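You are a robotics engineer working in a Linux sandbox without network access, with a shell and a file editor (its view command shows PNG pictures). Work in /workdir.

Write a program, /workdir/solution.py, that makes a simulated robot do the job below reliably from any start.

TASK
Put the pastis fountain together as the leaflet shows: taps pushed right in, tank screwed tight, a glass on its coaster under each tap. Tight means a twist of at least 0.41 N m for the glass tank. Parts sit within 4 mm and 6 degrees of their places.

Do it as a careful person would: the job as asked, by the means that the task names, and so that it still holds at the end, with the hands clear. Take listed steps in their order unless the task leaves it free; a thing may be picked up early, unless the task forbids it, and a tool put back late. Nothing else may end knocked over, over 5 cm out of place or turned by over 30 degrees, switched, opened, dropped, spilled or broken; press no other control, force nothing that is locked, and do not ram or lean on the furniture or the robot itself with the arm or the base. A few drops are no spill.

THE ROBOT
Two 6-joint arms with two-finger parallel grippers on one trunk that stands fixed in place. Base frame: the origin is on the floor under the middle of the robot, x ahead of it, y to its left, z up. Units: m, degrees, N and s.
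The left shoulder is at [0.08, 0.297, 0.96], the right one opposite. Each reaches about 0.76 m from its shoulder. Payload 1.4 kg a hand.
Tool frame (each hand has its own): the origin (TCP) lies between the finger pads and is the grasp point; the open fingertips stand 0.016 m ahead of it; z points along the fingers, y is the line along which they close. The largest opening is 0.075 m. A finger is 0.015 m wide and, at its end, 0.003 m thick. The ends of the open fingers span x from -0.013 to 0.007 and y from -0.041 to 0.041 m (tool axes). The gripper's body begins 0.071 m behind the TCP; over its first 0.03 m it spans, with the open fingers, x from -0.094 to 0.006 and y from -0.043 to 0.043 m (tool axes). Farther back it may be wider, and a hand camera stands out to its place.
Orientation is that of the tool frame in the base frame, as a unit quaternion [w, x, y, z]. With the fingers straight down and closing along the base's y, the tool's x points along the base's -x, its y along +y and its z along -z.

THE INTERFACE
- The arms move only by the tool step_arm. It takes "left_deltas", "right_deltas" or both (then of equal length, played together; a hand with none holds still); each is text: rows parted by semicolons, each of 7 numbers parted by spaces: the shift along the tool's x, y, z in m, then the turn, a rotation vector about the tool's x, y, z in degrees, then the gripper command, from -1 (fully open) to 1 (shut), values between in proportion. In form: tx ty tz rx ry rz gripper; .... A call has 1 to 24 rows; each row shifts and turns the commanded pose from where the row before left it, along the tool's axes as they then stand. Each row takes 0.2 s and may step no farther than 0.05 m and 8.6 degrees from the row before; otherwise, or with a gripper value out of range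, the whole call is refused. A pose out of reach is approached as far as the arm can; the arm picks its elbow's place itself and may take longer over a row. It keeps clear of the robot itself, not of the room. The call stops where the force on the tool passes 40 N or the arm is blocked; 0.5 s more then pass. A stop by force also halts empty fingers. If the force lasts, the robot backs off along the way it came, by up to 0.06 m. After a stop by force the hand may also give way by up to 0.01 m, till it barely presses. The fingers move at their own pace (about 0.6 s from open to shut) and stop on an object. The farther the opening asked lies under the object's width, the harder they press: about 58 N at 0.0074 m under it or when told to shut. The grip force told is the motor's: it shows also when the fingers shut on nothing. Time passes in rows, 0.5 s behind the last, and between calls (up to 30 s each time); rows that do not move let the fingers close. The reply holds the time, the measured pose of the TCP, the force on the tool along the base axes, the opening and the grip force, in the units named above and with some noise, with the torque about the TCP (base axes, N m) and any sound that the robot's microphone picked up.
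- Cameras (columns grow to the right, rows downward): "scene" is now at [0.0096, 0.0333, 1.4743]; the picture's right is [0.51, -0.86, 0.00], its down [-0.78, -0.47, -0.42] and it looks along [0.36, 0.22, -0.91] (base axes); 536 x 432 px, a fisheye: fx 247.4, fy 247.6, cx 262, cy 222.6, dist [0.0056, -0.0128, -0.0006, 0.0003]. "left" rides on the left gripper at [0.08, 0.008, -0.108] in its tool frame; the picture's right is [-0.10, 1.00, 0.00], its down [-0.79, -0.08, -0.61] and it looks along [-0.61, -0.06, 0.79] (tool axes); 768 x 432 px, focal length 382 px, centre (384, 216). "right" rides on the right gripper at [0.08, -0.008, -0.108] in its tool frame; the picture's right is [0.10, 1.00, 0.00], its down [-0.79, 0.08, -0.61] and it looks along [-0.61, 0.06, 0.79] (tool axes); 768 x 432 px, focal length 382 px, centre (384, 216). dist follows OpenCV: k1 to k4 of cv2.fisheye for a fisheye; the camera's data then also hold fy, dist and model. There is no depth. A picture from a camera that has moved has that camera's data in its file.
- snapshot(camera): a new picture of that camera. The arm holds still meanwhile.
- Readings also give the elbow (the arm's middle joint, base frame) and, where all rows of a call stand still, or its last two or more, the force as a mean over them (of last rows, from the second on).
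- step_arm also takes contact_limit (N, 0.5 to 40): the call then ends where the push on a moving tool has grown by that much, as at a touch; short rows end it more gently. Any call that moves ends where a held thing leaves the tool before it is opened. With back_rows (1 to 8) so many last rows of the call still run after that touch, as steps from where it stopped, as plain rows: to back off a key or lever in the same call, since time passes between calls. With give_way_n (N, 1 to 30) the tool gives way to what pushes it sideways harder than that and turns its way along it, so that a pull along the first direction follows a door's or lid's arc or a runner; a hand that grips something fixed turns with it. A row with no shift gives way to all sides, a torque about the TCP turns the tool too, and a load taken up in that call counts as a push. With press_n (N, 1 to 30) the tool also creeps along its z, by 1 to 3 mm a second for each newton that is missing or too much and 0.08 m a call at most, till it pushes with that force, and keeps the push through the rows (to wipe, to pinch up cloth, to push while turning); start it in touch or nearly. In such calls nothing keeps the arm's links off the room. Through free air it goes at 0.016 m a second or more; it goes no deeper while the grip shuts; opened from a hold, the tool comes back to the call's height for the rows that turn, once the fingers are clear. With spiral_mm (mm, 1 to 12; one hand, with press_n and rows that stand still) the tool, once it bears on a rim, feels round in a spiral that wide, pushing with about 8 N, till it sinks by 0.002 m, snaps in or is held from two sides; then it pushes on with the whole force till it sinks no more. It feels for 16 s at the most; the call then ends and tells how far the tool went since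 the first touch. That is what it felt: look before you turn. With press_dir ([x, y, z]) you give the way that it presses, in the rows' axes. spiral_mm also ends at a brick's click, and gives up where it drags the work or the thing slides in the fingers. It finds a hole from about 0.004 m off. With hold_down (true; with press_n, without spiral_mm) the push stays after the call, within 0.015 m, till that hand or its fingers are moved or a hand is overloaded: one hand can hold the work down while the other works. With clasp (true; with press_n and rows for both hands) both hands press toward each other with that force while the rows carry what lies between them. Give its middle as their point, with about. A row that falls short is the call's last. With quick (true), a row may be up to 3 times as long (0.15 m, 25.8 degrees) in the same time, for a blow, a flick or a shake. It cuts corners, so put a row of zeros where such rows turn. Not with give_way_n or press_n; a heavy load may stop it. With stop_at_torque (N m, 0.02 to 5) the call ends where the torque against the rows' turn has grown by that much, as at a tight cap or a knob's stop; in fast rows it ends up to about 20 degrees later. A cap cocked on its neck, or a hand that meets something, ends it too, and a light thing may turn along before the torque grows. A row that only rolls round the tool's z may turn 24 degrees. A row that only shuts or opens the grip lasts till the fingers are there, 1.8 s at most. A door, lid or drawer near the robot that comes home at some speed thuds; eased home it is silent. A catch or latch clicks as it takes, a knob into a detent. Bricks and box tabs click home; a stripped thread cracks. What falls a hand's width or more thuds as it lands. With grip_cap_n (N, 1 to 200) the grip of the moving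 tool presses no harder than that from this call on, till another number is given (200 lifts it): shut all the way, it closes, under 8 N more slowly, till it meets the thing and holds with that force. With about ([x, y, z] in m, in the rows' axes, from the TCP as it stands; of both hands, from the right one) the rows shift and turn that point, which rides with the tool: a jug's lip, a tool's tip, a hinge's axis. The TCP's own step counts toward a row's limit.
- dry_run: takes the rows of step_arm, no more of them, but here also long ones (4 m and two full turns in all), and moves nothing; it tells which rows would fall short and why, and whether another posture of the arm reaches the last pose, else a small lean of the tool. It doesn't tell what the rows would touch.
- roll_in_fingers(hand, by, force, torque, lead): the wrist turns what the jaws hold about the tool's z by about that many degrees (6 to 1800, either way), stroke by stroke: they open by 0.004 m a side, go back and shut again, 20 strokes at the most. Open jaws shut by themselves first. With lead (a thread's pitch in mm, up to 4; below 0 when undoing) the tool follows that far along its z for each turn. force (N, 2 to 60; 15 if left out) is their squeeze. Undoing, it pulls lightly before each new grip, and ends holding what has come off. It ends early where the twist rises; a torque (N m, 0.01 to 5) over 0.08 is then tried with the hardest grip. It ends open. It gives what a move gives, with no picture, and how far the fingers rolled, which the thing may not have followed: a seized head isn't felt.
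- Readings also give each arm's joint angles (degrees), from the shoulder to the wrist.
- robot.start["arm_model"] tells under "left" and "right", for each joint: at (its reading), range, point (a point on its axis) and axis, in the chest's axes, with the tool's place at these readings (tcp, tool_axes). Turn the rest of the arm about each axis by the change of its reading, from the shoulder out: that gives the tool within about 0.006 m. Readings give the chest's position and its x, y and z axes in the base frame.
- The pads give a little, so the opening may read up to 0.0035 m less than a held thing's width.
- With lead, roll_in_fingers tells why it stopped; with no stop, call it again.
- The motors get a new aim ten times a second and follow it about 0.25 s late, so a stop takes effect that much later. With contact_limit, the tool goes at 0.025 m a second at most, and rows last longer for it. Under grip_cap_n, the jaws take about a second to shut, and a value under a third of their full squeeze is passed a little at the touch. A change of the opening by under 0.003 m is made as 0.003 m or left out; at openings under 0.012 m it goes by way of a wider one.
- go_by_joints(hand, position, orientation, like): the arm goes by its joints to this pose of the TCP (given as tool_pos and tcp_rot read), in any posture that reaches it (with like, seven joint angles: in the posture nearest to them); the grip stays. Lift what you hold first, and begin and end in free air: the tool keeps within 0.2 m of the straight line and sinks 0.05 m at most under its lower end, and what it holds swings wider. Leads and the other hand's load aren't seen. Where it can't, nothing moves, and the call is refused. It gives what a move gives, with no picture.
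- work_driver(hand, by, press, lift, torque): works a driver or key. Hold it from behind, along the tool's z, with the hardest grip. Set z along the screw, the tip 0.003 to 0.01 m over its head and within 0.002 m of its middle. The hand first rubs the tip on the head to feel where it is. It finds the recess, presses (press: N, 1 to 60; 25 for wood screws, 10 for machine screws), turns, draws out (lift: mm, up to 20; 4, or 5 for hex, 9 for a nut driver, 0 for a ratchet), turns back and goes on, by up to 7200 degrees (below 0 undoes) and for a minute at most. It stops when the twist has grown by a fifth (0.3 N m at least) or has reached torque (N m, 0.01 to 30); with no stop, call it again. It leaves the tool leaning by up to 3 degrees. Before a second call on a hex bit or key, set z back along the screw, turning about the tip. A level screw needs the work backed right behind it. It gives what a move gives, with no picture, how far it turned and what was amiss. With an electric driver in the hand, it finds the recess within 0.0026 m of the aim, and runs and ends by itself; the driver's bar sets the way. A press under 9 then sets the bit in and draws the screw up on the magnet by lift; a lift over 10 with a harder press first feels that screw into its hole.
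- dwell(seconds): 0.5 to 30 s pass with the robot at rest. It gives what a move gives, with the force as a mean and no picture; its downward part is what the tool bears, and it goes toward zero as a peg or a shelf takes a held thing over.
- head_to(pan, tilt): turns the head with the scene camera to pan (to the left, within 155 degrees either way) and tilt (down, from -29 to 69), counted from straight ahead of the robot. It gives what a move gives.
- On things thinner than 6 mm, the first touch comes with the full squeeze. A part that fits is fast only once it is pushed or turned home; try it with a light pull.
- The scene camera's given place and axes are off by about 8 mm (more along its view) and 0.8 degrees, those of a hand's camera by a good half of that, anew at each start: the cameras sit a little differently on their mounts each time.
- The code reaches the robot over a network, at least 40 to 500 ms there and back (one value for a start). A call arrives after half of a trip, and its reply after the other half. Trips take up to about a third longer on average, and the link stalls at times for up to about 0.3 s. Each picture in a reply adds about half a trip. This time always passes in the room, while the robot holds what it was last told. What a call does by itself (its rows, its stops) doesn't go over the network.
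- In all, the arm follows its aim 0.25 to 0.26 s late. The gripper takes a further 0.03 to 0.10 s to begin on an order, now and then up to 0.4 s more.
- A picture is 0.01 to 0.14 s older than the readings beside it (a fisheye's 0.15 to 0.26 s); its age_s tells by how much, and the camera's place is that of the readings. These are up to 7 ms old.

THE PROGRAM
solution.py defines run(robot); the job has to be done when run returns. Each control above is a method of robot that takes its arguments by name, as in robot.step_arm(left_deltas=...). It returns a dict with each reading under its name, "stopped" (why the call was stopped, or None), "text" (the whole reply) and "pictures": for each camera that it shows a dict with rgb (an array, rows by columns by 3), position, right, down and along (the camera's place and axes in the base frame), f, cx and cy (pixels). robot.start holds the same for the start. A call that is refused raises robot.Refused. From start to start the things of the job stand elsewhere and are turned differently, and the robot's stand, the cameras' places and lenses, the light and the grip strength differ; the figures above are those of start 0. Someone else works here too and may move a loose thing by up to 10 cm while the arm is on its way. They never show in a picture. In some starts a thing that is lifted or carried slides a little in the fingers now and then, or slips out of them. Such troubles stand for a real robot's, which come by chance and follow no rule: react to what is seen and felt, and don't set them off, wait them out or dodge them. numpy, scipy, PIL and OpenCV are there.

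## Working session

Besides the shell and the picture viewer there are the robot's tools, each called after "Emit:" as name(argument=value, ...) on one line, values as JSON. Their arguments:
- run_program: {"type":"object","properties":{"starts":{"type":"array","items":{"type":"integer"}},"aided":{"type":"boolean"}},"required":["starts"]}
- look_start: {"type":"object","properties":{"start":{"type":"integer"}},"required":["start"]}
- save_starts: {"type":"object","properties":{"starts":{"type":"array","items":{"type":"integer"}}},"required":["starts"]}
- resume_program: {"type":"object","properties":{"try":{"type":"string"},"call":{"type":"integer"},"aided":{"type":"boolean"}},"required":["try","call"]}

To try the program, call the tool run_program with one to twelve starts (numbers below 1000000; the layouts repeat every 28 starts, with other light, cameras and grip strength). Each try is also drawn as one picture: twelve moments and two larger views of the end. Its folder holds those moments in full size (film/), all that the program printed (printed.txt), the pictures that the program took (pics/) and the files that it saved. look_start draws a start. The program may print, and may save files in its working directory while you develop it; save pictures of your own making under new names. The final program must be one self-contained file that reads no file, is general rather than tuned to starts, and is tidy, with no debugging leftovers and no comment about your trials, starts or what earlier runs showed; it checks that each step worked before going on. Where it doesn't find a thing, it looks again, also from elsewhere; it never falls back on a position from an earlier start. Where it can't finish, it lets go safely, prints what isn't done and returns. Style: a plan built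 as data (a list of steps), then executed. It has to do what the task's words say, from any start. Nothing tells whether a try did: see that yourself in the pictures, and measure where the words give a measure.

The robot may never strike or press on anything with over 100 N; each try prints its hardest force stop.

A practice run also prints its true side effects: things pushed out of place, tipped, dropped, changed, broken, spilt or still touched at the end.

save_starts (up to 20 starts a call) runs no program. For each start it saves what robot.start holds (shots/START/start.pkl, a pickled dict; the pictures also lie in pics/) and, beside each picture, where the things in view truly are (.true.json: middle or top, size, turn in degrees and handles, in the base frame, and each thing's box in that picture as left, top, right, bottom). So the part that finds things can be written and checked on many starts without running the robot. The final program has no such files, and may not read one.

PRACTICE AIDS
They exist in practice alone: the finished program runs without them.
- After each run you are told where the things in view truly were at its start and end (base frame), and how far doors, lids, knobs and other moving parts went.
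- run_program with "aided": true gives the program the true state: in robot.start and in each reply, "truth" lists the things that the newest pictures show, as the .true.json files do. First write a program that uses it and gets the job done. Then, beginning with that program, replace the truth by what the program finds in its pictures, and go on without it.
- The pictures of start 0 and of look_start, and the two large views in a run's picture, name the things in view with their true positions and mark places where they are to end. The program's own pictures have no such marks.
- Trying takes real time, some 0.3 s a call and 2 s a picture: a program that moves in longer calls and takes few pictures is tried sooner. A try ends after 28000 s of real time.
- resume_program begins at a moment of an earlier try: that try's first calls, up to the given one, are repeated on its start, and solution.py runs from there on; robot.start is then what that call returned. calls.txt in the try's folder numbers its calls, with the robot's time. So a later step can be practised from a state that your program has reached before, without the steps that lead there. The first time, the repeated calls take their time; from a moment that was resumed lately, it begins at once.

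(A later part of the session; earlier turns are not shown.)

```bash
cd /workdir && cat src/p6_calib.py src/p6a_search.py
```

```text
# ---------------------------------------------------------------- calibration of joints and cameras from pictures

def fit_mount(views):
    """The error of a camera's given mount, from the open fingers' outline, with its information matrix."""
    view = copy.copy(views[0])
    view.rgb, view.camera = np.mean([own.rgb for own in views], 0), view.arm.given_mount
    fingers, spread = finger_solids(view.width), [0.004, 0.004, 0.007, 0.45, 0.45, 0.45]
    fit = max((refine(fingers, view.camera @ shift(z=depth) @ inverse(view.camera), [view], spread, 24, view.camera, bare=True)
               for depth in (-0.008, 0, 0.008)), key=lambda own: own.support)
    error = inverse(view.camera) @ inverse(fit.place) @ view.camera
    covariance = 4 * fit.covariance + np.diag([0.0003, 0.0003, 0.0004, 0.05, 0.05, 0.05]) ** 2
    if fit.support < 0.25:
        return np.zeros(6), np.diag(np.power(spread, -2.0))
    return np.r_[error[:3, 3], spin_of(error)], np.linalg.inv(covariance)


def match_features(views):
    """Tracks of SIFT features, as arrays: view, track and picture point (in focal lengths) of each sighting."""
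    sift = cv2.SIFT_create(1500, contrastThreshold=0.015, enable_precise_upscale=True)
    spots, looks = [], []
    for view in views:
        free = cv2.erode(view.open_pixels(), np.ones((15, 15)))
        keys, descriptors = sift.detectAndCompute(cv2.cvtColor(view.rgb, cv2.COLOR_RGB2GRAY), free)
        spots.append((np.array([key.pt for key in keys]).reshape(-1, 2) - view.centre) / view.focal)
        looks.append(np.sqrt(descriptors / descriptors.sum(1, keepdims=True)) if keys else np.zeros((0, 128)))
    first = np.cumsum([0] + [len(own) for own in spots])
    pairs = []
    for a, b in itertools.combinations(range(len(views)), 2):
        if views[a].camera[:3, 2] @ views[b].camera[:3, 2] < 0.5 or min(len(spots[a]), len(spots[b])) < 15:
            continue
        gaps = np.sqrt(np.maximum(2 - 2 * looks[a] @ looks[b].T, 0))
        best, (nearest, second) = gaps.argmin(1), np.partition(gaps, 1, axis=1)[:, :2].T
        kept = np.flatnonzero((nearest < 0.75 * second) & (gaps.argmin(0)[best] == np.arange(len(best))))
        rays = [unit(np.insert(spots[k][own], 2, 1, axis=1) @ views[k].camera[:3, :3].T)
                for k, own in ((a, kept), (b, best[kept]))]
        plane = unit(np.cross(views[a].camera[:3, 3] - views[b].camera[:3, 3], rays[0]))
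        kept = kept[abs((plane * rays[1]).sum(1)) < 0.25]
        if len(kept) >= 15:
            agree = cv2.findEssentialMat(spots[a][kept], spots[b][best[kept]], np.eye(3), cv2.RANSAC, 0.999, 0.003)[1]
            if agree is not None and agree.sum() >= 12:
                kept = kept[agree.ravel() > 0]
                pairs.append(np.array([first[a] + kept, first[b] + best[kept]]))
    if len(pairs) < len(views):
        raise Trouble("the pictures have too little in common to calibrate the arms")
    pairs = np.hstack(pairs)
    links = sparse.coo_matrix((np.ones(pairs.shape[1]), pairs), shape=(first[-1],) * 2)
    track = sparse.csgraph.connected_components(links, directed=False)[1]
    seen_in = np.repeat(np.arange(len(views)), np.diff(first))
    sightings = np.bincount(track)
    different = np.bincount(np.unique(track * len(views) + seen_in) // len(views))
    kept = ((sightings >= 3) & (sightings == different))[track]
    return seen_in[kept], np.unique(track[kept], return_inverse=True)[1], np.vstack(spots)[kept]


def place_features(cameras, track, spots):
    """A first place for each tracked feature: the depth at which its rays agree best."""
    rays = unit(np.einsum("nij,nj->ni", cameras[:, :3, :3], np.insert(spots, 2, 1, axis=1)))
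    gather = sparse.csr_matrix((1 / np.bincount(track)[track], (track, np.arange(len(track)))))
    places = np.array([gather @ (cameras[:, :3, 3] + depth * rays) for depth in np.geomspace(0.2, 5, 14)])
    agreement = [gather @ (unit(own[track] - cameras[:, :3, 3]) * rays).sum(1) for own in places]
    return places[np.argmax(agreement, 0), np.arange(places.shape[1])]


def calibrate(views, mounts):
    """Finds each arm's joint offsets, shift and camera mount by bundle adjustment; returns the features' places.

    mounts gives, by hand, the mount's error as the fingers' outline tells it, with its information matrix.
    Unknowns: six offsets, six mount errors and three shifts for each arm, then six joint plays for each view.
    """
    seen_in, track, spots = match_features(views)
    count, rows = len(views), np.repeat(np.arange(2 * len(track)), 9)
    expected = np.zeros(30 + 6 * count)
    prior = np.diag(np.r_[np.tile([2.0, 1.5, 1.5, 3, 3, 4] + [1] * 9, 2), np.full(6 * count, 0.14)] ** -2)
    for first, hand in zip((0, 15), HANDS):
        mount = slice(first + 6, first + 12)
        expected[mount], prior[mount, mount] = mounts[hand]
        slope = np.mean([view.arm.told.jacobian(view.joints)[:3] for view in views if view.arm.hand == hand], 0)
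        tool_error = np.c_[slope * np.radians(1), np.zeros((3, 6)), np.eye(3)] / 0.003
        prior[first:first + 15, first:first + 15] += tool_error.T @ tool_error
    values = expected.copy()

    def cameras_and_slopes():
        cameras, slopes = [], np.zeros((6 * count, len(values)))
        for index, view in enumerate(views):
            arm, first = view.arm, 15 * HANDS.index(view.arm.hand)
            play = slice(30 + 6 * index, 36 + 6 * index)
            arm.chain.offsets = values[first:first + 6].copy()
            arm.chain.base = arm.told.base + values[first + 12:first + 15]
            arm.mount = arm.given_mount @ nudge(values[first + 6:first + 12])
            joints = view.joints + values[play]
            camera = arm.chain.tool(joints) @ arm.mount
            own = slopes[6 * index:6 * index + 6]
            own[:, first:first + 6] = own[:, play] = arm.chain.jacobian(joints, camera[:3, 3]) * np.radians(1)
            own[:, first + 6:first + 12] = np.kron(np.diag([1, np.radians(1)]), camera[:3, :3])
            own[:3, first + 12:first + 15] = np.eye(3)
            cameras.append(camera)
        return np.array(cameras), slopes

    places = place_features(cameras_and_slopes()[0][seen_in], track, spots)
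    columns = np.c_[6 * seen_in[:, None] + np.arange(6), 6 * count + 3 * track[:, None] + np.arange(3)]
    for reach in np.r_[np.geomspace(30, 0.8, 24), [0.8] * 6]:
        cameras, slopes = cameras_and_slopes()
        rotations, levers = cameras[seen_in, :3, :3], places[track] - cameras[seen_in, :3, 3]
        local = np.einsum("nji,nj->ni", rotations, levers)
        depth = np.maximum(local[:, 2:], 0.03)
        misses = (local[:, :2] / depth - spots) * views[0].focal
        weights = 1 / np.sqrt(1 + (misses ** 2).sum(1) / reach ** 2) / max(0.5, reach / 3)
        by_place = np.concatenate([np.broadcast_to(np.eye(2), (len(track), 2, 2)), -(local[:, :2] / depth)[..., None]], 2)
        by_place = by_place @ rotations.transpose(0, 2, 1) * (views[0].focal * weights / depth[:, 0])[:, None, None]
        blocks = np.concatenate([-by_place, np.cross(by_place, levers[:, None]), by_place], 2)
        jacobian = sparse.csr_matrix((blocks.ravel(), (rows, np.repeat(columns, 2, 0).ravel())))
        jacobian.resize(2 * len(track), 6 * count + places.size)
        by_view, by_point = jacobian[:, :6 * count], jacobian[:, 6 * count:]
        pull = (misses * weights[:, None]).ravel()
        own = (by_point.T @ by_point + 20 * sparse.eye(places.size)).tobsr((3, 3))
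        own = sparse.bsr_matrix((np.linalg.inv(own.data), own.indices, own.indptr))
        mixed = by_view.T @ by_point
        normal = slopes.T @ (by_view.T @ by_view - mixed @ own @ mixed.T).toarray() @ slopes + prior
        gradient = slopes.T @ (by_view.T @ pull - mixed @ (own @ (by_point.T @ pull))) + prior @ (values - expected)
        step = -np.linalg.solve(normal, gradient)
        values += step
        places -= (own @ (by_point.T @ pull + mixed.T @ (slopes @ step))).reshape(-1, 3)
    for view, camera in zip(views, cameras_and_slopes()[0]):
        view.camera = camera
    if (np.linalg.norm(misses, axis=1) < 1.5).sum() < 15 * count:
        raise Trouble("the calibration does not fit the pictures")
    return places[np.bincount(track, np.linalg.norm(misses, axis=1)) < np.bincount(track)]


# x, y, z, heading and lean of the left tool for the first look over the table; the right tool mirrors them
SURVEY = [(0.27, 0.42, 0.95, 5, -5), (0.34, 0.48, 0.95, 15, 0), (0.42, 0.45, 0.94, 80, 5), (0.45, 0.50, 0.94, 0, 10),
          (0.50, 0.40, 0.98, -45, 28), (0.36, 0.36, 1.0, -15, 45), (0.28, 0.33, 0.95, -15, 0), (0.44, 0.26, 0.95, 55, 8),
          (0.45, 0.20, 0.95, -80, 5), (0.58, 0.20, 0.96, -10, 40), (0.44, 0.10, 0.98, 20, 32), (0.46, 0.05, 0.95, -45, 18),
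          (0.34, 0.05, 0.95, -10, 0), (0.32, 0.16, 1.02, -5, 28), (0.33, 0.24, 0.94, 0, -8)]
PARKED = (0.24, 0.50, 0.97, 45, 5)


def mirrored(hand, x, y, z, heading, lean):
    return shift(x, y * SIDE[hand], z) @ pointing(heading * SIDE[hand], lean)


# ---------------------------------------------------------------- searching pictures for the parts

BOARD_HEIGHT = 0.742  # roughly; the pictures tell it better
BOARD_HALF, BOARD_THICKNESS = np.array([0.165, 0.44]), 0.012


@functools.lru_cache(4000)
def template(kind, on_stand, direction, count):
    """Some points, with their directions, of a kind's outline as it is seen from a direction."""
    points, directions = outline(kind.solids + kind.stand * on_stand, kind.middle + 0.3 * unit(np.array(direction) + 0.01))
    some = np.linspace(0, len(points) - 1, count).astype(int)
    return np.insert(points[some], 3, 1, axis=1).T.astype(np.float32), directions[some].T.astype(np.float32)


def likeness(kind, on_stand, places, views, count):
    """A quick score, for each of many places, of how well a kind's outline falls on edges in the views."""
    total, weight = np.zeros(len(places)), np.zeros(len(places))
    middles = places[:, :3, :3] @ kind.middle + places[:, :3, 3]
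    for view in views:
        near = np.linalg.norm(middles - view.eye, axis=1) < 0.47 + kind.radius
        inside = view.frames(view.project(middles), -kind.radius * 1000)
        own = np.flatnonzero(near & inside & ((middles - view.eye) @ view.camera[:3, 2] > 0.05))
        bearings = np.round(4.5 * unit(np.einsum("nji,nj->ni", places[own, :3, :3], view.eye - middles[own])))
        groups = bearings @ [1, 16, 256]
        lens = np.c_[np.eye(3, 2) * view.focal / 2, np.r_[view.centre / 2 + 0.5, 1]] @ inverse(view.camera)[:3]
        for first in np.unique(groups, return_index=True)[1]:
            group = own[groups == groups[first]]
            points, directions = template(kind, on_stand, tuple(bearings[first]), count)
            matrices = (lens @ places[group]).astype(np.float32).transpose(1, 0, 2)
            (x, y, depth), (dx, dy, dz) = matrices @ points, matrices[..., :3] @ directions
            x, y = x / np.maximum(depth, 0.01), y / np.maximum(depth, 0.01)
            way = (np.arctan2(dy - y * dz, dx - x * dz) * np.float32(8 / np.pi) + 8.5).astype(int) & 7
            rows, columns = view.edge_map.shape[:2]
            values = view.edge_map[y.clip(0, rows - 1).astype(int), x.clip(0, columns - 1).astype(int), way].astype(np.float32)
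            total[group] += np.nansum(values, 1) / values.shape[1]
            weight[group] += np.isfinite(values).mean(1)
    return total / (weight + 0.5)


def grid(xs, ys, step):
    return np.stack(np.meshgrid(np.arange(*xs, step), np.arange(*ys, step)), -1).reshape(-1, 2)


def resting_places(kind, board, spots, stances):
    """Places with a kind's middle over spots of the board's plane: flat on board or table, or aslant on the edge."""
    beyond = np.sign(spots) * np.maximum(abs(spots) - BOARD_HALF + 0.025, 0)
    slants = [(np.eye(3), np.ones(len(spots), bool))]
    for heading, tilt in itertools.product(np.radians(range(0, 360, 45)), (15, 22, 29) if kind.radius < 0.08 else ()):
        outward = np.array([np.cos(heading), np.sin(heading), 0])
        slants.append((spin(tilt * np.cross(UP, outward)), (unit(beyond) @ outward[:2] > 0.9) & (abs(beyond).max(1) < 0.05)))
    found = []
    for stance, (slant, own) in itertools.product(stances, slants):
        rotation = slant @ stance[:3, :3]
        points = (kind.points - kind.middle) @ rotation.T
        points = points[points[:, 2] < points[:, 2].min() + BOARD_THICKNESS + 0.002]
        over = (abs(spots[own, None] + points[:, :2]) < BOARD_HALF).all(2)
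        on_board = np.where(over, -points[:, 2], -1).max(1)
        on_table = -points[:, 2].min() - BOARD_THICKNESS
        if slant[2, 2] == 1:
            stable = (abs(spots[own]) < BOARD_HALF + 0.003).all(1) | (on_board < on_table)
        else:
            stable = abs(on_board - on_table) < 0.003
        places = np.tile(pose(rotation=rotation), (stable.sum(), 1, 1))
        places[:, :3, 3] = np.c_[spots[own], np.maximum(on_board, on_table)][stable] - rotation @ kind.middle
        found.append(places)
    return board @ np.vstack(found)


def nearest_views(views, point, count=6):
    seeing = [view for view in views if view.frames(view.project(point), -10)]
    return sorted(seeing, key=lambda view: np.linalg.norm(view.eye - point) + 0.15 * ~view.sees(point[None])[0])[:count]


def best_fits(kind, on_stand, places, views, count):
    """Exact fits at the most promising of many places."""
    places = places[np.argsort(-likeness(kind, on_stand, places, views, 20))[:3000]]
    scores = likeness(kind, on_stand, places, views, 40 + int(600 * kind.radius))
    middles = places[:, :3, :3] @ kind.middle + places[:, :3, 3]
    fits = []
    while len(fits) < count and scores.max(initial=0) > 0.08:
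        best = np.argmax(scores)
        slant = 5 if 8 < tilt_of(places[best]) < 172 else 1.2
        fits.append(refine(kind.solids + kind.stand * on_stand, places[best], nearest_views(views, middles[best]),
                           [0.004, 0.004, 0.003, slant, slant, 8], 10, pose(middles[best]), wobble=0.6))
        scores[np.linalg.norm(middles - middles[best], axis=1) < 0.012] = 0
    return fits


class Thing:
    """A part and what is known of its place. While it is held, hold is its pose in the tool's frame."""

    def __init__(self, kind, place, on_stand=False):
        self.kind, self.place, self.on_stand = kind, place, on_stand
        self.hold = None

    @property
    def shape(self):
        return self.kind.solids + self.kind.stand * self.on_stand

    @property
    def solids(self):
        return moved(self.shape, self.place)

    @property
    def middle(self):
        return carry(self.place, self.kind.middle)

    def overlaps(self, other):
        return any(gap(moved(first.kind.solids, first.place), np.vstack([carry(second.place, second.kind.points), second.middle])).min() < -0.002
                   for first, second in ((self, other), (other, self)))


def pick_out(wanted, fits, known=()):
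    """Things for a list of kinds, from the clearest of the fits (kind, on_stand, fit) that do not overlap."""
    found = []
    for kind, on_stand, fit in sorted(fits, key=lambda own: -own[2].support / own[0].clarity):
        thing = Thing(kind, fit.place, on_stand)
        missing = wanted.count(kind) > sum(other.kind is kind for other in found)
        if missing and fit.support > 0.62 * kind.clarity and not any(map(thing.overlaps, found + list(known))):
            found.append(thing)
    return found


def loose_fits(kind, board, spots, views, stances=None):
    """Fits of a kind that lies loose with its middle over one of the spots of the board's plane."""
    stances = stances or [turn_z(yaw) for yaw in range(0, kind.period or 1, 5 if kind is FOOT else 15)]
    return [(kind, False, fit) for fit in best_fits(kind, False, resting_places(kind, board, spots, stances), views, 5)]


def board_under(things):
    """The board's pose, from the parts on its holders and those that stand flat on it."""
    held = sorted((thing for thing in things if thing.on_stand), key=lambda thing: (thing.kind is TAP, thing.place[0, 3]))
    seen, own = np.array([thing.place[:3, 3] for thing in held]), np.array([place[:3, 3] for _, place in STANDS])
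    rough = shift(*(seen - own).mean(0))
    flat = [thing.place[:3, 3] for thing in things if not thing.on_stand and tilt_of(thing.place) < 4
            and abs(thing.place[2, 3] - rough[2, 3]) < 0.006]

    def misses(values):
        board = rough @ nudge(values)
        return np.r_[(carry(board, own) - seen).ravel(), carry(inverse(board), np.reshape(flat, (-1, 3)))[:, 2], 0.001 * values[3:5]]

    result = optimize.least_squares(misses, np.zeros(6), x_scale=[0.001] * 3 + [0.2] * 3, gtol=1e-12)
    if abs(result.fun).max() > 0.008:
        raise Trouble("the board's holders do not show")
    return rough @ nudge(result.x)


def find_parts(wanted, views):
    """The board's pose and the things for a list of kinds."""
    fits = []
    for kind, stand in dict(STANDS).items():
        places = np.array([shift(x, y, BOARD_HEIGHT) @ stand for x, y in grid((0.3, 0.7), (-0.2, 0.4), 0.005)])
        fits += [(kind, True, fit) for fit in best_fits(kind, True, places, views, 4)]
    things = pick_out(wanted, fits)
    if len(things) == len(STANDS):
        board = board_under(things)
        for kind in dict.fromkeys(kind for kind in wanted if not kind.stand):
            spots = grid((-0.13, 0.13), (-0.2, 0.2), 0.006) if kind is FOOT else grid((-0.23, 0.19), (-0.51, 0.51), 0.005)
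            fits += loose_fits(kind, board, spots, views)
        things = pick_out(wanted, fits)
    missing = [kind.name for kind in set(wanted) if wanted.count(kind) > sum(thing.kind is kind for thing in things)]
    if missing:
        raise Trouble("not found: " + ", ".join(missing))
    return board_under(things), things
```

```bash
cd /workdir && cat src/p7_room.py src/p8_holds.py; cat dev/live.py dev/fake.py dev/fits.py dev/jl.py
```

```text
# ---------------------------------------------------------------- what stands where, and ways between it

def arm_balls(arm, postures, width, load=None):
    """Centres (by posture) and radii of balls that fill the hand, the forearm and a load (kind, hold)."""
    points, _, tools = arm.chain.links(postures)
    balls = hand_balls(round(width, 3))
    if load:
        balls = np.vstack([balls, np.insert(carry(load[1], load[0].points), 3, 0, axis=1)])
    centres = balls[:, :3] @ tools[:, :3, :3].transpose(0, 2, 1) + tools[:, None, :3, 3]
    shares = np.linspace(0, 1, 7)[:, None]
    forearm = points[:, None, 2] * (1 - shares) + points[:, None, 3] * shares
    return np.concatenate([centres, forearm, points[:, 4:5]], 1), np.r_[balls[:, 3], np.full(8, 0.045)]


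class Room:
    """The things on the table, for planning the arms' ways."""

    def __init__(self, arms):
        self.arms, self.things, self.board = arms, [], None

    def clearance(self, arm, postures, width, load=None, skip=None, beside=None):
        """The least gap (up to 3 cm) between an arm and its surroundings, by posture; the tips' gap counts threefold.

        skip is a thing to leave out; beside lists the postures of the other arm, if not the one that it stands in.
        """
        postures = np.atleast_2d(postures)
        result = np.full(len(postures), -1.0)
        usable = leeway(postures) > -3
        if not usable.any():
            return result
        centres, radii = arm_balls(arm, postures[usable], width, load)
        local = carry(inverse(self.board), centres)
        gaps = np.minimum(BOARD.gap(local), local[..., 2] + 0.012)
        gaps = np.minimum(gaps, np.maximum(0.21 - local[..., 0] + 0.25 * local[..., 2], local[..., 2] - 0.27))
        gaps[:, :-8] = np.minimum(gaps[:, :-8], centres[:, :-8, 0] - 0.17)
        gaps = np.minimum(gaps - radii, 0.03)
        radii = np.broadcast_to(radii, gaps.shape)
        for thing in self.things:
            if thing.hold is None and thing is not skip:
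                reach = np.linalg.norm(centres - carry(thing.place, thing.kind.middle), axis=2) - radii
                near = reach < thing.kind.radius + 0.03
                if near.any():
                    gaps[near] = np.minimum(gaps[near], gap(thing.solids, centres[near]) - radii[near])
        other = self.arms[OTHER[arm.hand]]
        for posture in [other.joints] if beside is None else beside:
            places, sizes = arm_balls(other, posture[None], other.width)
            near = np.linalg.norm(centres - places[0, :-8].mean(0), axis=2) < 0.35
            apart = np.linalg.norm(centres[near][:, None] - places[0], axis=2) - sizes
            gaps[near] = np.minimum(gaps[near], apart.min(1) - radii[near])
        tips = np.flatnonzero(hand_balls(round(width, 3))[:, 2] > -0.01)
        gaps[:, tips] *= 3
        result[usable] = gaps.min(1)
        return result

    def way(self, arm, goal):
        """Postures from where the arm stands to a goal posture, clear of everything."""
        load = arm.load and (arm.load.kind, arm.load.hold)
        ends = np.array([arm.joints, goal])
        room = np.minimum(self.clearance(arm, ends, arm.width, load) - 0.002, 0.012)
        random, tools = np.random.default_rng(0), arm.chain.tool(ends)
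        routes = [ends]
        for index in range(400):
            height = random.uniform(0.01, min(0.04 + index / 500, 0.3))
            aside = random.normal(size=2) * min(index / 2000, 0.08)
            turn = nudge(np.r_[0, 0, 0, random.normal(size=3) * min(index / 10, 15)])
            vias = [shift(*aside, max(height + tools[:, 2, 3].min() - own[2, 3], 0)) @ own @ turn
                    for own in (blend(*tools, share) for share in [(0.5,), (0.1, 0.9), (0, 0.7), (0.3, 1)][index % 4])]
            routes.append(np.vstack([ends[:1], arm.chain.solve(np.array(vias)), ends[1:]]))
        routes = [route for route in routes if leeway(route[1:-1]).min(initial=9) > 2]
        for route in sorted(routes, key=lambda own: strides(arm, own).sum()):
            postures = spread_over(arm, route, np.linspace(0, 1, int(strides(arm, route).sum() * 4) + 3))
            travelled = np.linspace(0, strides(arm, route).sum(), len(postures)) * 0.003
            needed = np.minimum(np.minimum(room[0] + travelled, room[1] + travelled[::-1]), 0.012)
            if all((self.clearance(arm, postures[part], arm.width, load) >= needed[part]).all()
                   for part in (slice(3, None, 6), slice(None))):
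                return spread_over(arm, route, eased(int(strides(arm, route).sum() + 2.5)))
        raise Trouble(f"there is no clear way for the {arm.hand} arm")


def strides(arm, route):
    """The length of each leg of a route, in rows of a brisk move."""
    shifts = np.linalg.norm(np.diff(arm.chain.tool(route)[:, :3, 3], axis=0), axis=1)
    return np.maximum(shifts / 0.028, np.linalg.norm(np.diff(route, axis=0), axis=1) / 7.5) + 1e-6


def spread_over(arm, route, shares):
    marks = np.r_[0, np.cumsum(strides(arm, route))]
    return np.array([np.interp(shares * marks[-1], marks, column) for column in route.T]).T


# ---------------------------------------------------------------- choosing holds, and a place for the foot

STAND_OFF = 0.04  # how far back along the fingers a hand stops before it takes a thing
LIFT = 0.03


def strain(arm, tools, way_out, room=None, opening=FULL_OPENING, skip=None, beside=()):
    """How awkward it is to stand at tool poses, to back off along the fingers and to leave by a way out.

    Given a room, nearness to the things in it counts as well.
    """
    postures = arm.chain.solve(np.array([tools, tools @ shift(z=-STAND_OFF), displaced(tools, way_out)]))
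    free = leeway(postures).min(0)
    costs = 8 / np.maximum(free, 1) + ((postures[0, ..., 4] - 90) / 50) ** 2 + (postures[0, ..., 5] / 110) ** 2
    costs[free < 3] = np.inf
    usable = np.isfinite(costs)
    if room and usable.any():
        gaps = room.clearance(arm, postures[:, usable].reshape(-1, 6), opening, None, skip, beside).reshape(3, -1).min(0)
        costs[usable] += np.where(gaps > 0.002, 0.008 / np.maximum(gaps, 0.002), np.inf)
    return costs


def over_sweep(costs, sweep, axis):
    """For each turn of a round part, the worst of its cost and the costs of a clockwise sweep from there."""
    return np.max([np.roll(costs, count, axis) for count in range(sweep // TURN_STEP + 1)], 0)


class Hold:
    """A way for an arm to take a thing; tool is given in the thing's frame."""

    def __init__(self, cost, arm, thing, grip, tool):
        self.cost, self.arm, self.thing, self.grip, self.tool = cost, arm, thing, grip, tool


def hold_table(room, thing, step, seats, wary):
    """Holds on a thing, with the cost of each for taking it to each of the seats; if wary, with the room around them."""
    holds, table = [], []
    ways_out = (seats[:, :3, :3] @ step.out * step.hover)[:, None, None]
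    for arm, grip in itertools.product(room.arms.values(), GRIPS[thing.kind]):
        tools = thing.kind.turns[:, None] @ grip.tools
        taking = strain(arm, thing.place @ tools, LIFT * UP, room, grip.opening)
        usable = np.isfinite(taking.min(0))
        if usable.any():
            putting = strain(arm, seats[:, None, None] @ tools[:, usable], ways_out, wary and room, grip.opening, thing)
            own = (taking.min(0) + grip.penalty + ((grip.leans - 25) / 25) ** 2)[usable]
            table.append(own + over_sweep(putting, step.sweep, 1).min(1))
            holds += [Hold(0, arm, thing, grip, tools[np.argmin(taking[:, lean]), lean]) for lean in np.flatnonzero(usable)]
    return holds, np.hstack(table) if table else np.zeros((len(seats), 0))


def best_hold(room, thing, step, seat):
    holds, table = hold_table(room, thing, step, seat[None], True)
    if not np.isfinite(table).any():
        raise Trouble(f"no hand can bring the {thing.kind.name} to its place")
    return holds[np.argmin(table[0])]


def sharing_costs(room, things, steps, seats):
    """For each way to share things out among steps, and each of the steps' seats: the cost of all these steps."""
    costs = {(thing, step): hold_table(room, thing, step, seats[step], False)[1].min(1, initial=np.inf)
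             for thing in things for step in steps}
    orders = list(itertools.permutations(things))
    return orders, np.array([sum(costs[pair] for pair in zip(order, steps)) for order in orders])


def free_places(room, thing, spots, yaws):
    """Places on the board over some spots where a thing would stand free, and the gap around it at each."""
    places = room.board @ np.array([shift(*spot) @ turn_z(yaw) for spot in spots for yaw in yaws])
    rim = thing.kind.points[np.hypot(*thing.kind.points[:, :2].T) > 0.5 * np.hypot(*thing.kind.points[:, :2].T).max()]
    points = rim[::2, :2] @ places[:, :2, :2].transpose(0, 2, 1) + places[:, None, :2, 3]
    gaps = np.full(len(places), np.inf)
    for other in room.things:
        if other is not thing:
            walls = ConvexHull(carry(other.place, other.kind.points)[:, :2]).equations
            inside = np.einsum("nji,nj->ni", places[:, :3, :3], other.middle * [1, 1, 0] + [0, 0, room.board[2, 3] + 0.008] - places[:, :3, 3])
            gaps = np.min([gaps, (points @ walls[:, :2].T + walls[:, 2]).max(2).min(1), gap(thing.kind.solids, inside)], 0)
    return places, gaps


def foot_costs(room, places, steps):
    """How awkward the work of some steps is, for each of many places of the foot."""
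    costs = np.zeros(len(places))
    for kind in sorted(dict.fromkeys(step.kind for step in steps), key=lambda own: own is not TAP):
        own, usable = [step for step in steps if step.kind is kind], np.isfinite(costs)
        things = [thing for thing in room.things if thing.kind is kind]
        if usable.any():
            costs[usable] += sharing_costs(room, things, own, {step: places[usable] @ step.on_foot for step in own})[1].min(0)
    return costs
"""Runs src on the robot with logging, overlays and checkpoints."""
from x1 import *
import cv2,contextlib
_src=open('/workdir/dev/env.py').read();exec(_src[_src.index('def truth'):])
S=types.SimpleNamespace(r=None,log=None,job=None,t0=time.time(),true={},busy=False)
def log(*a): print(S.r.n if S.r else '',*a,file=S.log,flush=True)
def fmt(x,n=1): return '['+' '.join('%.*f'%(n,v) for v in x)+']'
def wrapm(cls,name):
    def deco(f):
        old=getattr(cls,name);setattr(cls,name,lambda s,*a,**k:f(old,s,*a,**k))
    return deco
_refine=sol.refine
def refine_(solids,guess,views,spread,reach=8,pivot=None,screens=(),*a,**k):
    f=_refine(solids,guess,views,spread,reach,pivot,screens,*a,**k);S.fit=f
    if S.busy:
        p=(guess if pivot is None else pivot)[:3,3];D=f.place@inverse(guess)
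        log('  ',S.busy,'%.2f n%d'%(f.support,f.points),fmt((carry(D,p)-p)*1000),fmt(spin_of(D)),'sd',fmt(np.sqrt(np.diag(f.covariance))*[1e3,1e3,1e3,1,1,1]))
        try: os.makedirs('fit',exist_ok=True);cv2.imwrite('fit/%03d_%s.jpg'%(S.r.n,S.busy.replace(' ','_')),draw(views[-1],solids,f.place,size=330,screens=screens))
        except Exception as e: log('draw',e)
    return f
sol.refine=refine_
@wrapm(Job,'refit')
def _(old,s,t,*a,**k):
    S.busy='refit '+t.kind.name
    try: return old(s,t,*a,**k)
    finally: S.busy=False
@wrapm(Job,'refit_load')
def _(old,s,arm,*a,**k):
    S.busy='held '+arm.load.kind.name
    try: return old(s,arm,*a,**k)
    finally: S.busy=False
@wrapm(Job,'offset')
def _(old,s,step):
    o=old(s,step);log('   offset out %.1f aside %.1f turn %.1f'%(o[0]*1000,o[1]*1000,o[2]),true_offset(s,step));return o
def true_of(t):
    T=[x for x in S.r.truth or [] if NAMES.get(x['name']) is t.kind]
    if T:
        x=min(T,key=lambda x:np.linalg.norm(x['centre']-t.middle))
        if np.linalg.norm(x['centre']-t.middle)<.03: return x
def true_offset(s,step):
    a,b=true_of(s.parts[step]),true_of(s.parts[step.base])
    if not(a and b): return ''
    P=s.parts[step.base].place;P=turn_z(b['yaw']+180*round((yaw_of(P)-b['yaw'])/180))
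    want=carry(P@step.seat,step.kind.middle)-carry(P,step.base.kind.middle)
    return 'true '+fmt((np.array(a['centre'])-b['centre']-want)*1000)+' tilt %s/%s'%(a['tilt'],b['tilt'])
@wrapm(Rig,'call')
def _(old,s,name,**k):
    r=old(s,name,**k)
    if r.get('stopped') or r.get('sound'): log('  !!',r.get('stopped'),r.get('sound'))
    if name=='snapshot':
        for x in r.get('truth') or []:
            if x['name'] in NAMES:
                L=S.true.setdefault(x['name'],[]);c=np.array(x['centre'])
                if not any(np.linalg.norm(c-o)<.008 for o in L):
                    L.append(c)
                    if S.job.room.board is not None and not any(t.kind is NAMES[x['name']] and np.linalg.norm(t.middle-c)<.012 for t in S.job.room.things) and x['name']!='yellow parts board': log('  ?? truth',x['name'],x['centre'],x['yaw'],x['tilt'])
    return r
@wrapm(Rig,'fingers')
def _(old,s,arm,opening,*a):
    old(s,arm,opening,*a)
    if opening==0 and not getattr(S,'quiet',0): log('   shut w %.1f %.0fN'%(arm.width*1000,s.reply[arm.hand+'_finger_force']))
@wrapm(Rig,'settle')
def _(old,s,arm,goal,tolerance=.0006,point=(0,0,0),**k):
    n=S.r.n;old(s,arm,goal,tolerance,point,**k);log('   settle %d'%(S.r.n-n),fmt((carry(arm.tool,point)-carry(goal,point))*1000),fmt(spin_of(arm.tool@inverse(goal))))
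@wrapm(Arm,'twist')
def _(old,s,*a):
    t=old(s,*a);S.tw.append(-t);return t
@wrapm(Job,'tighten')
def _(old,s,*a):
    S.tw=[];S.quiet=1
    try: return old(s,*a)
    finally: S.quiet=0;log('   twist',len(S.tw),' '.join('%.0f'%(100*t) for t in S.tw))
@wrapm(Job,'take')
def _(old,s,h):
    log('  take',h.thing.kind.name,h.arm.hand,'grip',GRIPS[h.thing.kind].index(h.grip),'lean %.0f'%(180-tilt_of(h.tool)),fmt(h.thing.middle,3),'tilt %.0f'%tilt_of(h.thing.place));return old(s,h)
@wrapm(Job,'survey')
def _(old,s):
    if s.room.board is not None: return
    old(s);log('surveyed',' | '.join('%s %s'%(t.kind.name,'%.0f'%(1000*min(np.linalg.norm(c-t.middle) for n,L in S.true.items() if NAMES[n] is t.kind for c in L)) if S.true else fmt(t.middle,3)) for t in s.room.things if t.kind.mass));ck(s,'survey')
_cal=sol.calibrate
def calibrate_(views,*a):
    try: return _cal(views,*a)
    finally:
        if os.environ.get('KEEP',S.keep): dump((views,S.true,None),'survey.pkl')
sol.calibrate=calibrate_;S.keep=False
def ck(s,name):
    with contextlib.redirect_stdout(S.log): checkpoint(S.r,(s.rig,s.room,{k.name:v for k,v in s.parts.items()},S.done,S.true),name)
@wrapm(Job,'perform')
def _(old,s,step):
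    if step.name in S.done: return
    log('STEP',step.name,'clock %.0f real %.0f'%(S.r.last['clock'],time.time()-S.t0));old(s,step);S.done.append(step.name);ck(s,step.name)
    if step.name==S.until: raise SystemExit
def go(robot,until=None,keep=False,hook=None):
    S.r=r=Logged(robot);S.log=open('log.txt','w');S.done=[];S.until=until;S.keep=keep
    S.job=job=Job(r,leaflet());st=restore(r)
    if st:
        job.rig,job.room,parts,S.done,S.true=st;job.parts={k:parts[k.name] for k in job.plan if k.name in parts}
    try:
        if hook: hook(job)
        else: job.run()
    except SystemExit: pass
    except Exception: traceback.print_exc(file=S.log);print(traceback.format_exc()[-300:])
    finally: print('done:',S.done[-1:],'calls',r.n,'real %.0f'%(time.time()-S.t0));r.save();S.log.flush()
"""Kinematic dry run of the planner on the 28 layouts."""
from plan28 import *
class FakeRig(Rig):
    def __init__(s,start): s.arms={h:Arm(h,start) for h in HANDS};s.rows=0
    def send(s,arm,aims,**o): s.rows+=len(aims)
    def put(s,arm,q):
        arm.joints=np.array(q);arm.aim=arm.told.tool(arm.joints)
        if arm.load: arm.load.place=arm.tool@arm.load.hold
    def follow(s,arm,postures,push=None):
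        if leeway(np.array(postures)).min()<0: s.notes.append('LIMIT')
        s.rows+=len(postures);s.put(arm,postures[-1])
        if arm.load and len(postures)>6 and push is None: s.top=max(s.top,(arm.chain.tool(np.array(postures))@arm.load.hold)[:,2,3].max())
    def settle(s,arm,goal,*a,**k): s.put(arm,arm.chain.solve(goal))
    def press(s,*a,**k): pass
    def fingers(s,arm,opening,force=200): arm.opening=opening;arm.width=opening or s.want
    def picture(s,arm): return arm.view
class Fake(Job):
    def __init__(s,n,jitter=0):
        st=pickle.load(open(f'/workdir/shots/{n%28}/start.pkl','rb'));s.rig=FakeRig(st);s.plan=leaflet();s.room=Room(s.rig.arms);s.parts={};s.out=[];s.rig.notes=[];s.rig.top=0
        for h,a in s.rig.arms.items(): s.rig.put(a,a.chain.solve(mirrored(h,*PARKED)));a.view=View(a,st['pictures'][h])
        L,B=layout(n%28);s.room.board=B;s.room.things=[Thing(k,p,bool(k.stand)) for k,p in L]+[Thing(k,B@p) for k,p in FITTINGS]
        for k,p in ((BLOCK,shift(-.1,.27)),(SIEVE,shift(0,-.39)),(LID,shift(-.12,-.39)),(TANK,shift(.0,.4)),(SEAL,shift(-.115,.36,.01))):
            if not any(t.kind is k for t in s.room.things): s.room.things.append(Thing(k,B@p,bool(k.stand)))
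        if sum(t.kind is GLASS for t in s.room.things)<2: s.room.things.append(Thing(GLASS,B@shift(0.0,.21)))
        for t in s.room.things:
            if t.kind.mass and not t.on_stand: t.place[2,3]=.742
        s.first=[(t.kind,t.place) for t in s.room.things]
    def survey(s): pass
    def refit(s,*a,**k): pass
    def refit_load(s,*a,**k): pass
    def check(s,*a,**k): pass
    def take(s,hold):
        s.rig.want=hold.grip.width;s.out.append('%s%s%d'%(hold.thing.kind.name[:2],hold.arm.hand[0].upper(),hold.grip.leans[np.argmin([abs(t[2,2]-hold.tool[2,2])+abs(t[2,0]-hold.tool[2,0]) for t in hold.grip.tools])])+('' if hold.grip is GRIPS[hold.thing.kind][0] else "/%d"%GRIPS[hold.thing.kind].index(hold.grip)));super().take(hold)
    def tighten(s,arm,step,grip): t=arm.unload();t.place=s.seat(step)
    def perform(s,step):
        s.step=step;step.action(s,step)
        if step.kind is FOOT: p=s.parts[step].place;s.out.append('(%.2f %.2f %d top%.0f)'%(p[0,3],p[1,3],yaw_of(p),(s.rig.top-.742)*1000*(s.rig.top>0)))
if __name__=='__main__':
    for n in eval(sys.argv[1]):
        j=Fake(n);t0=time.time()
        try: j.run();r=''
        except Trouble as e: r='FAIL %s: %s'%(j.step.name,e)
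        print(n,'%.0fs'%(time.time()-t0),j.rig.rows,' '.join(j.out),set(j.rig.notes) or '',r,flush=True)
import sys,glob,cv2,numpy as np
run=sys.argv[1];I=[]
for n in sys.argv[2:]:
    for f in sorted(glob.glob(f'/workdir/runs/{run}/fit/{int(n):03d}_*.jpg')):
        im=cv2.imread(f);im=cv2.copyMakeBorder(im,14,0,0,4,0);cv2.putText(im,f.split('/')[-1][:-4],(2,11),0,.42,(0,255,255));I.append(im)
rows=[[]]
for i in I:
    if rows[-1] and sum(j.shape[1] for j in rows[-1])+i.shape[1]>1360: rows.append([])
    rows[-1].append(i)
O=[np.hstack([cv2.copyMakeBorder(i,0,max(j.shape[0] for j in r)-i.shape[0],0,0,0) for i in r]) for r in rows];W=max(o.shape[1] for o in O)
cv2.imwrite('/workdir/dev/a.png',np.vstack([cv2.copyMakeBorder(o,0,0,0,W-o.shape[1],0) for o in O]))
from e2 import *
def moves(run):
    L=pickle.load(open(f'/workdir/runs/{run}/log.pkl','rb'));A={h:Arm(h,L[0][2]) for h in HANDS};out=[]
    for i,(n,k,r) in enumerate(L[1:],1):
        if 'left_joint angles' not in r: continue
        for h,a in A.items():
            q0=a.joints.copy();a0=a.told.solve(a.aim);a.read(r)
            if h+'_deltas' in k:
                P=[]
                for row in k[h+'_deltas'].split(';'):
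                    a.aim=a.aim@nudge(np.array(row.split(),float)[:6]);P.append(a.aim)
                out.append(types.SimpleNamespace(i=i,h=h,q0=q0,a0=a0,aims=a.told.solve(np.array(P)),q=a.joints.copy(),clock=r['clock'],w=a.width,grip='grip_cap_n' in k,F=np.array(r[h+'_force'])))
                if r['stopped']: return out
    return out
if __name__=='__main__':
    f=lambda x:' '.join('%5.2f'%v for v in x)
    for m in moves(sys.argv[1]):
        if int(sys.argv[2])<=m.i<=int(sys.argv[3]): print(m.i,m.h[0],'%2d'%len(m.aims),'lead',f(m.aims[-1]-m.q0),'| mv',f(m.q-m.q0),'| lag',f(m.aims[-1]-m.q),'' if len(m.aims)<4 else '\n        q'+f(m.q))
```

```bash
cd /workdir && cat dev/x1.py dev/e2.py dev/plan28.py; ls runs; mkdir -p bak && cp -r src bak/src_a; cat solution.py | head -30
```

```text
from harness import *
globals().update({k:v for k,v in sol.__dict__.items() if not k.startswith('__')})
NAMES={'fountain foot':FOOT,'blue coaster':COASTER,'pastis glass':GLASS,'tap block':BLOCK,'little tap':TAP,'rubber seal':SEAL,'ice sieve':SIEVE,'fountain lid':LID,'glass tank':TANK,'yellow parts board':BOARD}
WANTED=[FOOT,COASTER,COASTER,GLASS,GLASS,BLOCK,TAP,TAP,SEAL,TANK,SIEVE,LID]
def from_truth(t):
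    k=NAMES[t['name']]
    if k is BOARD: return shift(*t['centre'][:2],.742)@turn_z(t['yaw']+90)
    return shift(*t['centre'])@turn_z(t['yaw'])@shift(*-k.middle)
def setup(r):
    st=restore(r)
    if st: return st
    rig=Rig(r);views=[];T={}
    rig.line(rig.arms['right'],mirrored('right',*PARKED),.03)
    for h,a in rig.arms.items():
        for s in SURVEY:
            rig.line(a,mirrored(h,*s),.03);views.append(rig.picture(a));views[-1].index=r.n
            for t in [t for t in r.truth or [] if t['name'] in NAMES]: T[(t['name'],tuple(t['centre']))]=t
        rig.line(a,mirrored(h,*PARKED),.03)
    places=calibrate(views,{h:fit_mount([v for v in views if v.arm.hand==h]) for h in HANDS})
    dump((views,list(T.values()),places),'survey.pkl')
    room=Room(rig.arms)
    for t in T.values():
        k=NAMES[t['name']];th=Thing(k,from_truth(t),bool(k.stand));U=sorted([v for v in views if v.sees(np.array([t['centre']]))[0]],key=lambda v:np.linalg.norm(v.eye-t['centre']))[:8]
        f=refine(th.shape,th.place,U if k is not BOARD else views[::2],[.004]*3+[1+t['tilt']/2]*2+[1],14 if t['tilt'] else 10,wobble=.5);print(k.name,len(U),'%.2f'%f.support,(f.place-th.place)[:3,3]*1000,'tilt %.1f'%tilt_of(f.place));th.place=f.place
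        if k is BOARD: room.board=th
        else: room.things.append(th)
    checkpoint(r,(rig,room),'survey');return rig,room
def helpers(rig,room):
    def go(a,M,skip=()):
        s=rig.follow(a,room.way(a,a.chain.solve(M),skip))
        if s: print('STOP',s)
    def err(a,M): return np.r_[(a.tool-M)[:3,3]*1000,spin_of(a.tool@inverse(M))]
    def show(a,tag,M=None): print(rig.robot.n,tag,'p',a.tool[:3,3]*1000 if M is None else err(a,M),'lag',a.lag,'F',a.force,'T',a.torque,'w %.1f %.0fN'%(a.width*1000,a.squeeze),rig.reply.get('stopped') or '',rig.reply.get('sound') or '')
    def get(k,i=0): return sorted([t for t in room.things if t.kind is k],key=lambda t:t.place[0,3])[i]
    def tru(k):
        for t in rig.robot.truth or []:
            if NAMES.get(t['name']) is k: print('   truth',k.name,t['centre'],t['yaw'],t['tilt'])
    return go,err,show,get,tru
def wrapped(f):
    def run(robot):
        r=Logged(robot)
        try: f(r)
        except Exception: traceback.print_exc(file=sys.stdout)
        finally: r.save()
    return run
def skills(rig,room):
    go,err,show,get,tru=helpers(rig,room);r=rig.robot;IM=[]
    def pic(a):
        v=rig.picture(a);v.index=r.n;return v
    def refit(t,v,spread=(.003,.003,.0015,1,1,2),screens=(),reach=12):
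        f=refine(t.shape,t.place,[v],spread,reach,screens=screens);print('  refit',t.kind.name,'%.2f'%f.support,f.points,(f.place-t.place)[:3,3]*1000,spin_of(f.place@inverse(t.place)),'sd',np.sqrt(np.diag(f.covariance))*[1e3,1e3,1e3,1,1,1]);t.place=f.place
    def rehold(a,v,g):
        t=a.load;f=refine(t.kind.solids,v.tool@t.hold,[v],[.0015,.0004,.0015,1.5,4,2],10,pivot=v.tool@g.pad);h=inverse(v.tool)@f.place
        print('  rehold',t.kind.name,'%.2f'%f.support,f.points,(h-t.hold)[:3,3]*1000,spin_of(h@inverse(t.hold)),'sd',np.sqrt(np.diag(f.covariance))*[1e3,1e3,1e3,1,1,1]);t.hold=h;t.place=f.place
    def take(a,t,g,H,lift=.03):
        rig.fingers(a,g.opening);go(a,t.place@H@shift(z=-.04));refit(t,pic(a));G=t.place@H
        rig.line(a,G);rig.settle(a,G,.0008);show(a,'at grip',G);rig.fingers(a,0,g.force);show(a,'shut',G)
        t.hold=inverse(a.tool)@t.place;a.load=t
        if t.on_stand: t.on_stand=False
        rig.line(a,shift(z=lift)@G,.012);show(a,'lifted',shift(z=lift)@G);rehold(a,pic(a),g)
    def drop(a,g,back=.03):
        t=a.load;t.place=a.tool@t.hold;t.hold=None;a.load=None;rig.send({a:[a.joints+a.sag]});rig.fingers(a,g.opening);rig.line(a,a.tool@shift(z=-back))
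    def push(a,F,point=None,rows=3):
        q=a.joints.copy();lag=a.lag;want=a.sag+a.bearing(q)+a.lead_for(q,F,point=point);rig.send({a:[q+lag+(want-lag)*(i+1)/rows for i in range(rows)]})
    def park(a): go(a,mirrored(a.hand,*PARKED))
    return pic,refit,rehold,take,drop,push,park
import sys;sys.path.insert(0,'/workdir/dev')
from x1 import *
import json,cv2
_src=open('/workdir/dev/env.py').read();exec(_src[_src.index('def truth'):])
def survey(run):
    return undump(f'/workdir/runs/{run}/survey.pkl')
RUNS=['018_start%d'%s for s in(3,7,13,15,22,25)]+['010_start23']
from e2 import *
def paint(things,board,extra=(),S=430):
    im=np.full((int(.42*S),int(.95*S),3),255,np.uint8);P=lambda p:np.c_[(board[1,3]+.475-p[:,1])*S,(board[0,3]+.19-p[:,0])*S].astype(np.int32)
    cv2.polylines(im,[cv2.convexHull(P(carry(board,BOARD.corners)))],1,(0,150,200))
    col={FOOT:(90,90,90),COASTER:(200,60,0),GLASS:(200,200,0),BLOCK:(0,0,0),TAP:(0,0,220),SEAL:(0,0,120),TANK:(0,160,0),SIEVE:(160,0,160),LID:(0,120,255)}
    for k,pl in things: cv2.fillConvexPoly(im,cv2.convexHull(P(carry(pl,k.points))),col.get(k,(180,180,180)))
    for k,pl in extra: cv2.polylines(im,[cv2.convexHull(P(carry(pl,k.points)))],1,(0,0,255))
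    for y in(.3,0,-.3): cv2.circle(im,tuple(P(np.array([[.4,y]]))[0].tolist()),2,(0,0,0),-1)
    return im
def layout(s):
    T=[t for t in truth(s) if t['name'] in NAMES];L=[(NAMES[t['name']],from_truth(t)) for t in T];B=[p for k,p in L if k is BOARD]
    tp=np.mean([p[:3,3] for k,p in L if k is TAP],0);se=[p[:3,3] for k,p in L if k is SEAL]
    if B and se and '-v' in sys.argv: print(s,np.round(np.array([carry(inverse(B[0]),p[:3,3]) for k,p in L if k in(TAP,SEAL)]).ravel()*1000),len(L))
    return [(k,p) for k,p in L if k is not BOARD],B[0] if B else shift(tp[0]+.075,tp[1]+.27,.742)
if __name__=='__main__':
    I=[]
    for s in range(28):
        L,B=layout(s);im=paint(L,B);cv2.putText(im,'%d x%.2f'%(s,B[0,3]),(2,12),0,.45,(0,0,0));I.append(im)
    tile(I,1640)
002_start1
004_start0
005_start23
006_start1
006_start7
007_start0
007_start14
007_start23
008_start0
008_start14
008_start23
009_start23
010_start23
011_start23
012_start23
013_start23
014_start23
015_start23
016_start23
017_start23
018_start13
018_start15
018_start22
018_start25
018_start3
018_start7
019_start1
019_start4
020_start4
021_start4
import sys;sys.path.insert(0,'/workdir/dev')
from x1 import *
@wrapped
def run(r):
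    rig=Rig(r);rig.line(rig.arms['right'],mirrored('right',*PARKED),.03);a=rig.arms['left']
    rig.line(a,shift(.54,.15,.95)@pointing(-20,30),.03);q=a.told.solve(a.aim);f=lambda x:' '.join('%5.2f'%v for v in x);o=open('log.txt','w')
    def ramp(name,d,n,detour=None,first=2.):
        nonlocal q
        print(name,file=o);q=q+np.array(d)*first/np.abs(d).max();rig.send(a,[q])
        for i in range(n):
            q=q+d;q0=a.joints;rig.send(a,[q] if detour is None else [a.told.solve(a.told.tool(q)@detour),q]);print('  mv',f(a.joints-q0),'| lag',f(q-a.joints),file=o)
    ramp('roll',[0,0,0,0,0,.12],14)
    ramp('j0',[.04,0,0,0,0,0],14,first=1)
    ramp('radial',[0,.1,-.2,.1,0,0],16,first=4)
    ramp('radial roll detour',[0,.1,-.2,.1,0,0],16,turn_z(1.5),first=0)
    ramp('radial shift detour',[0,-.1,.2,-.1,0,0],16,shift(x=-.002,z=.001),first=4)
    ramp('still',[0,0,0,0,0,1e-9],5,first=0)
```

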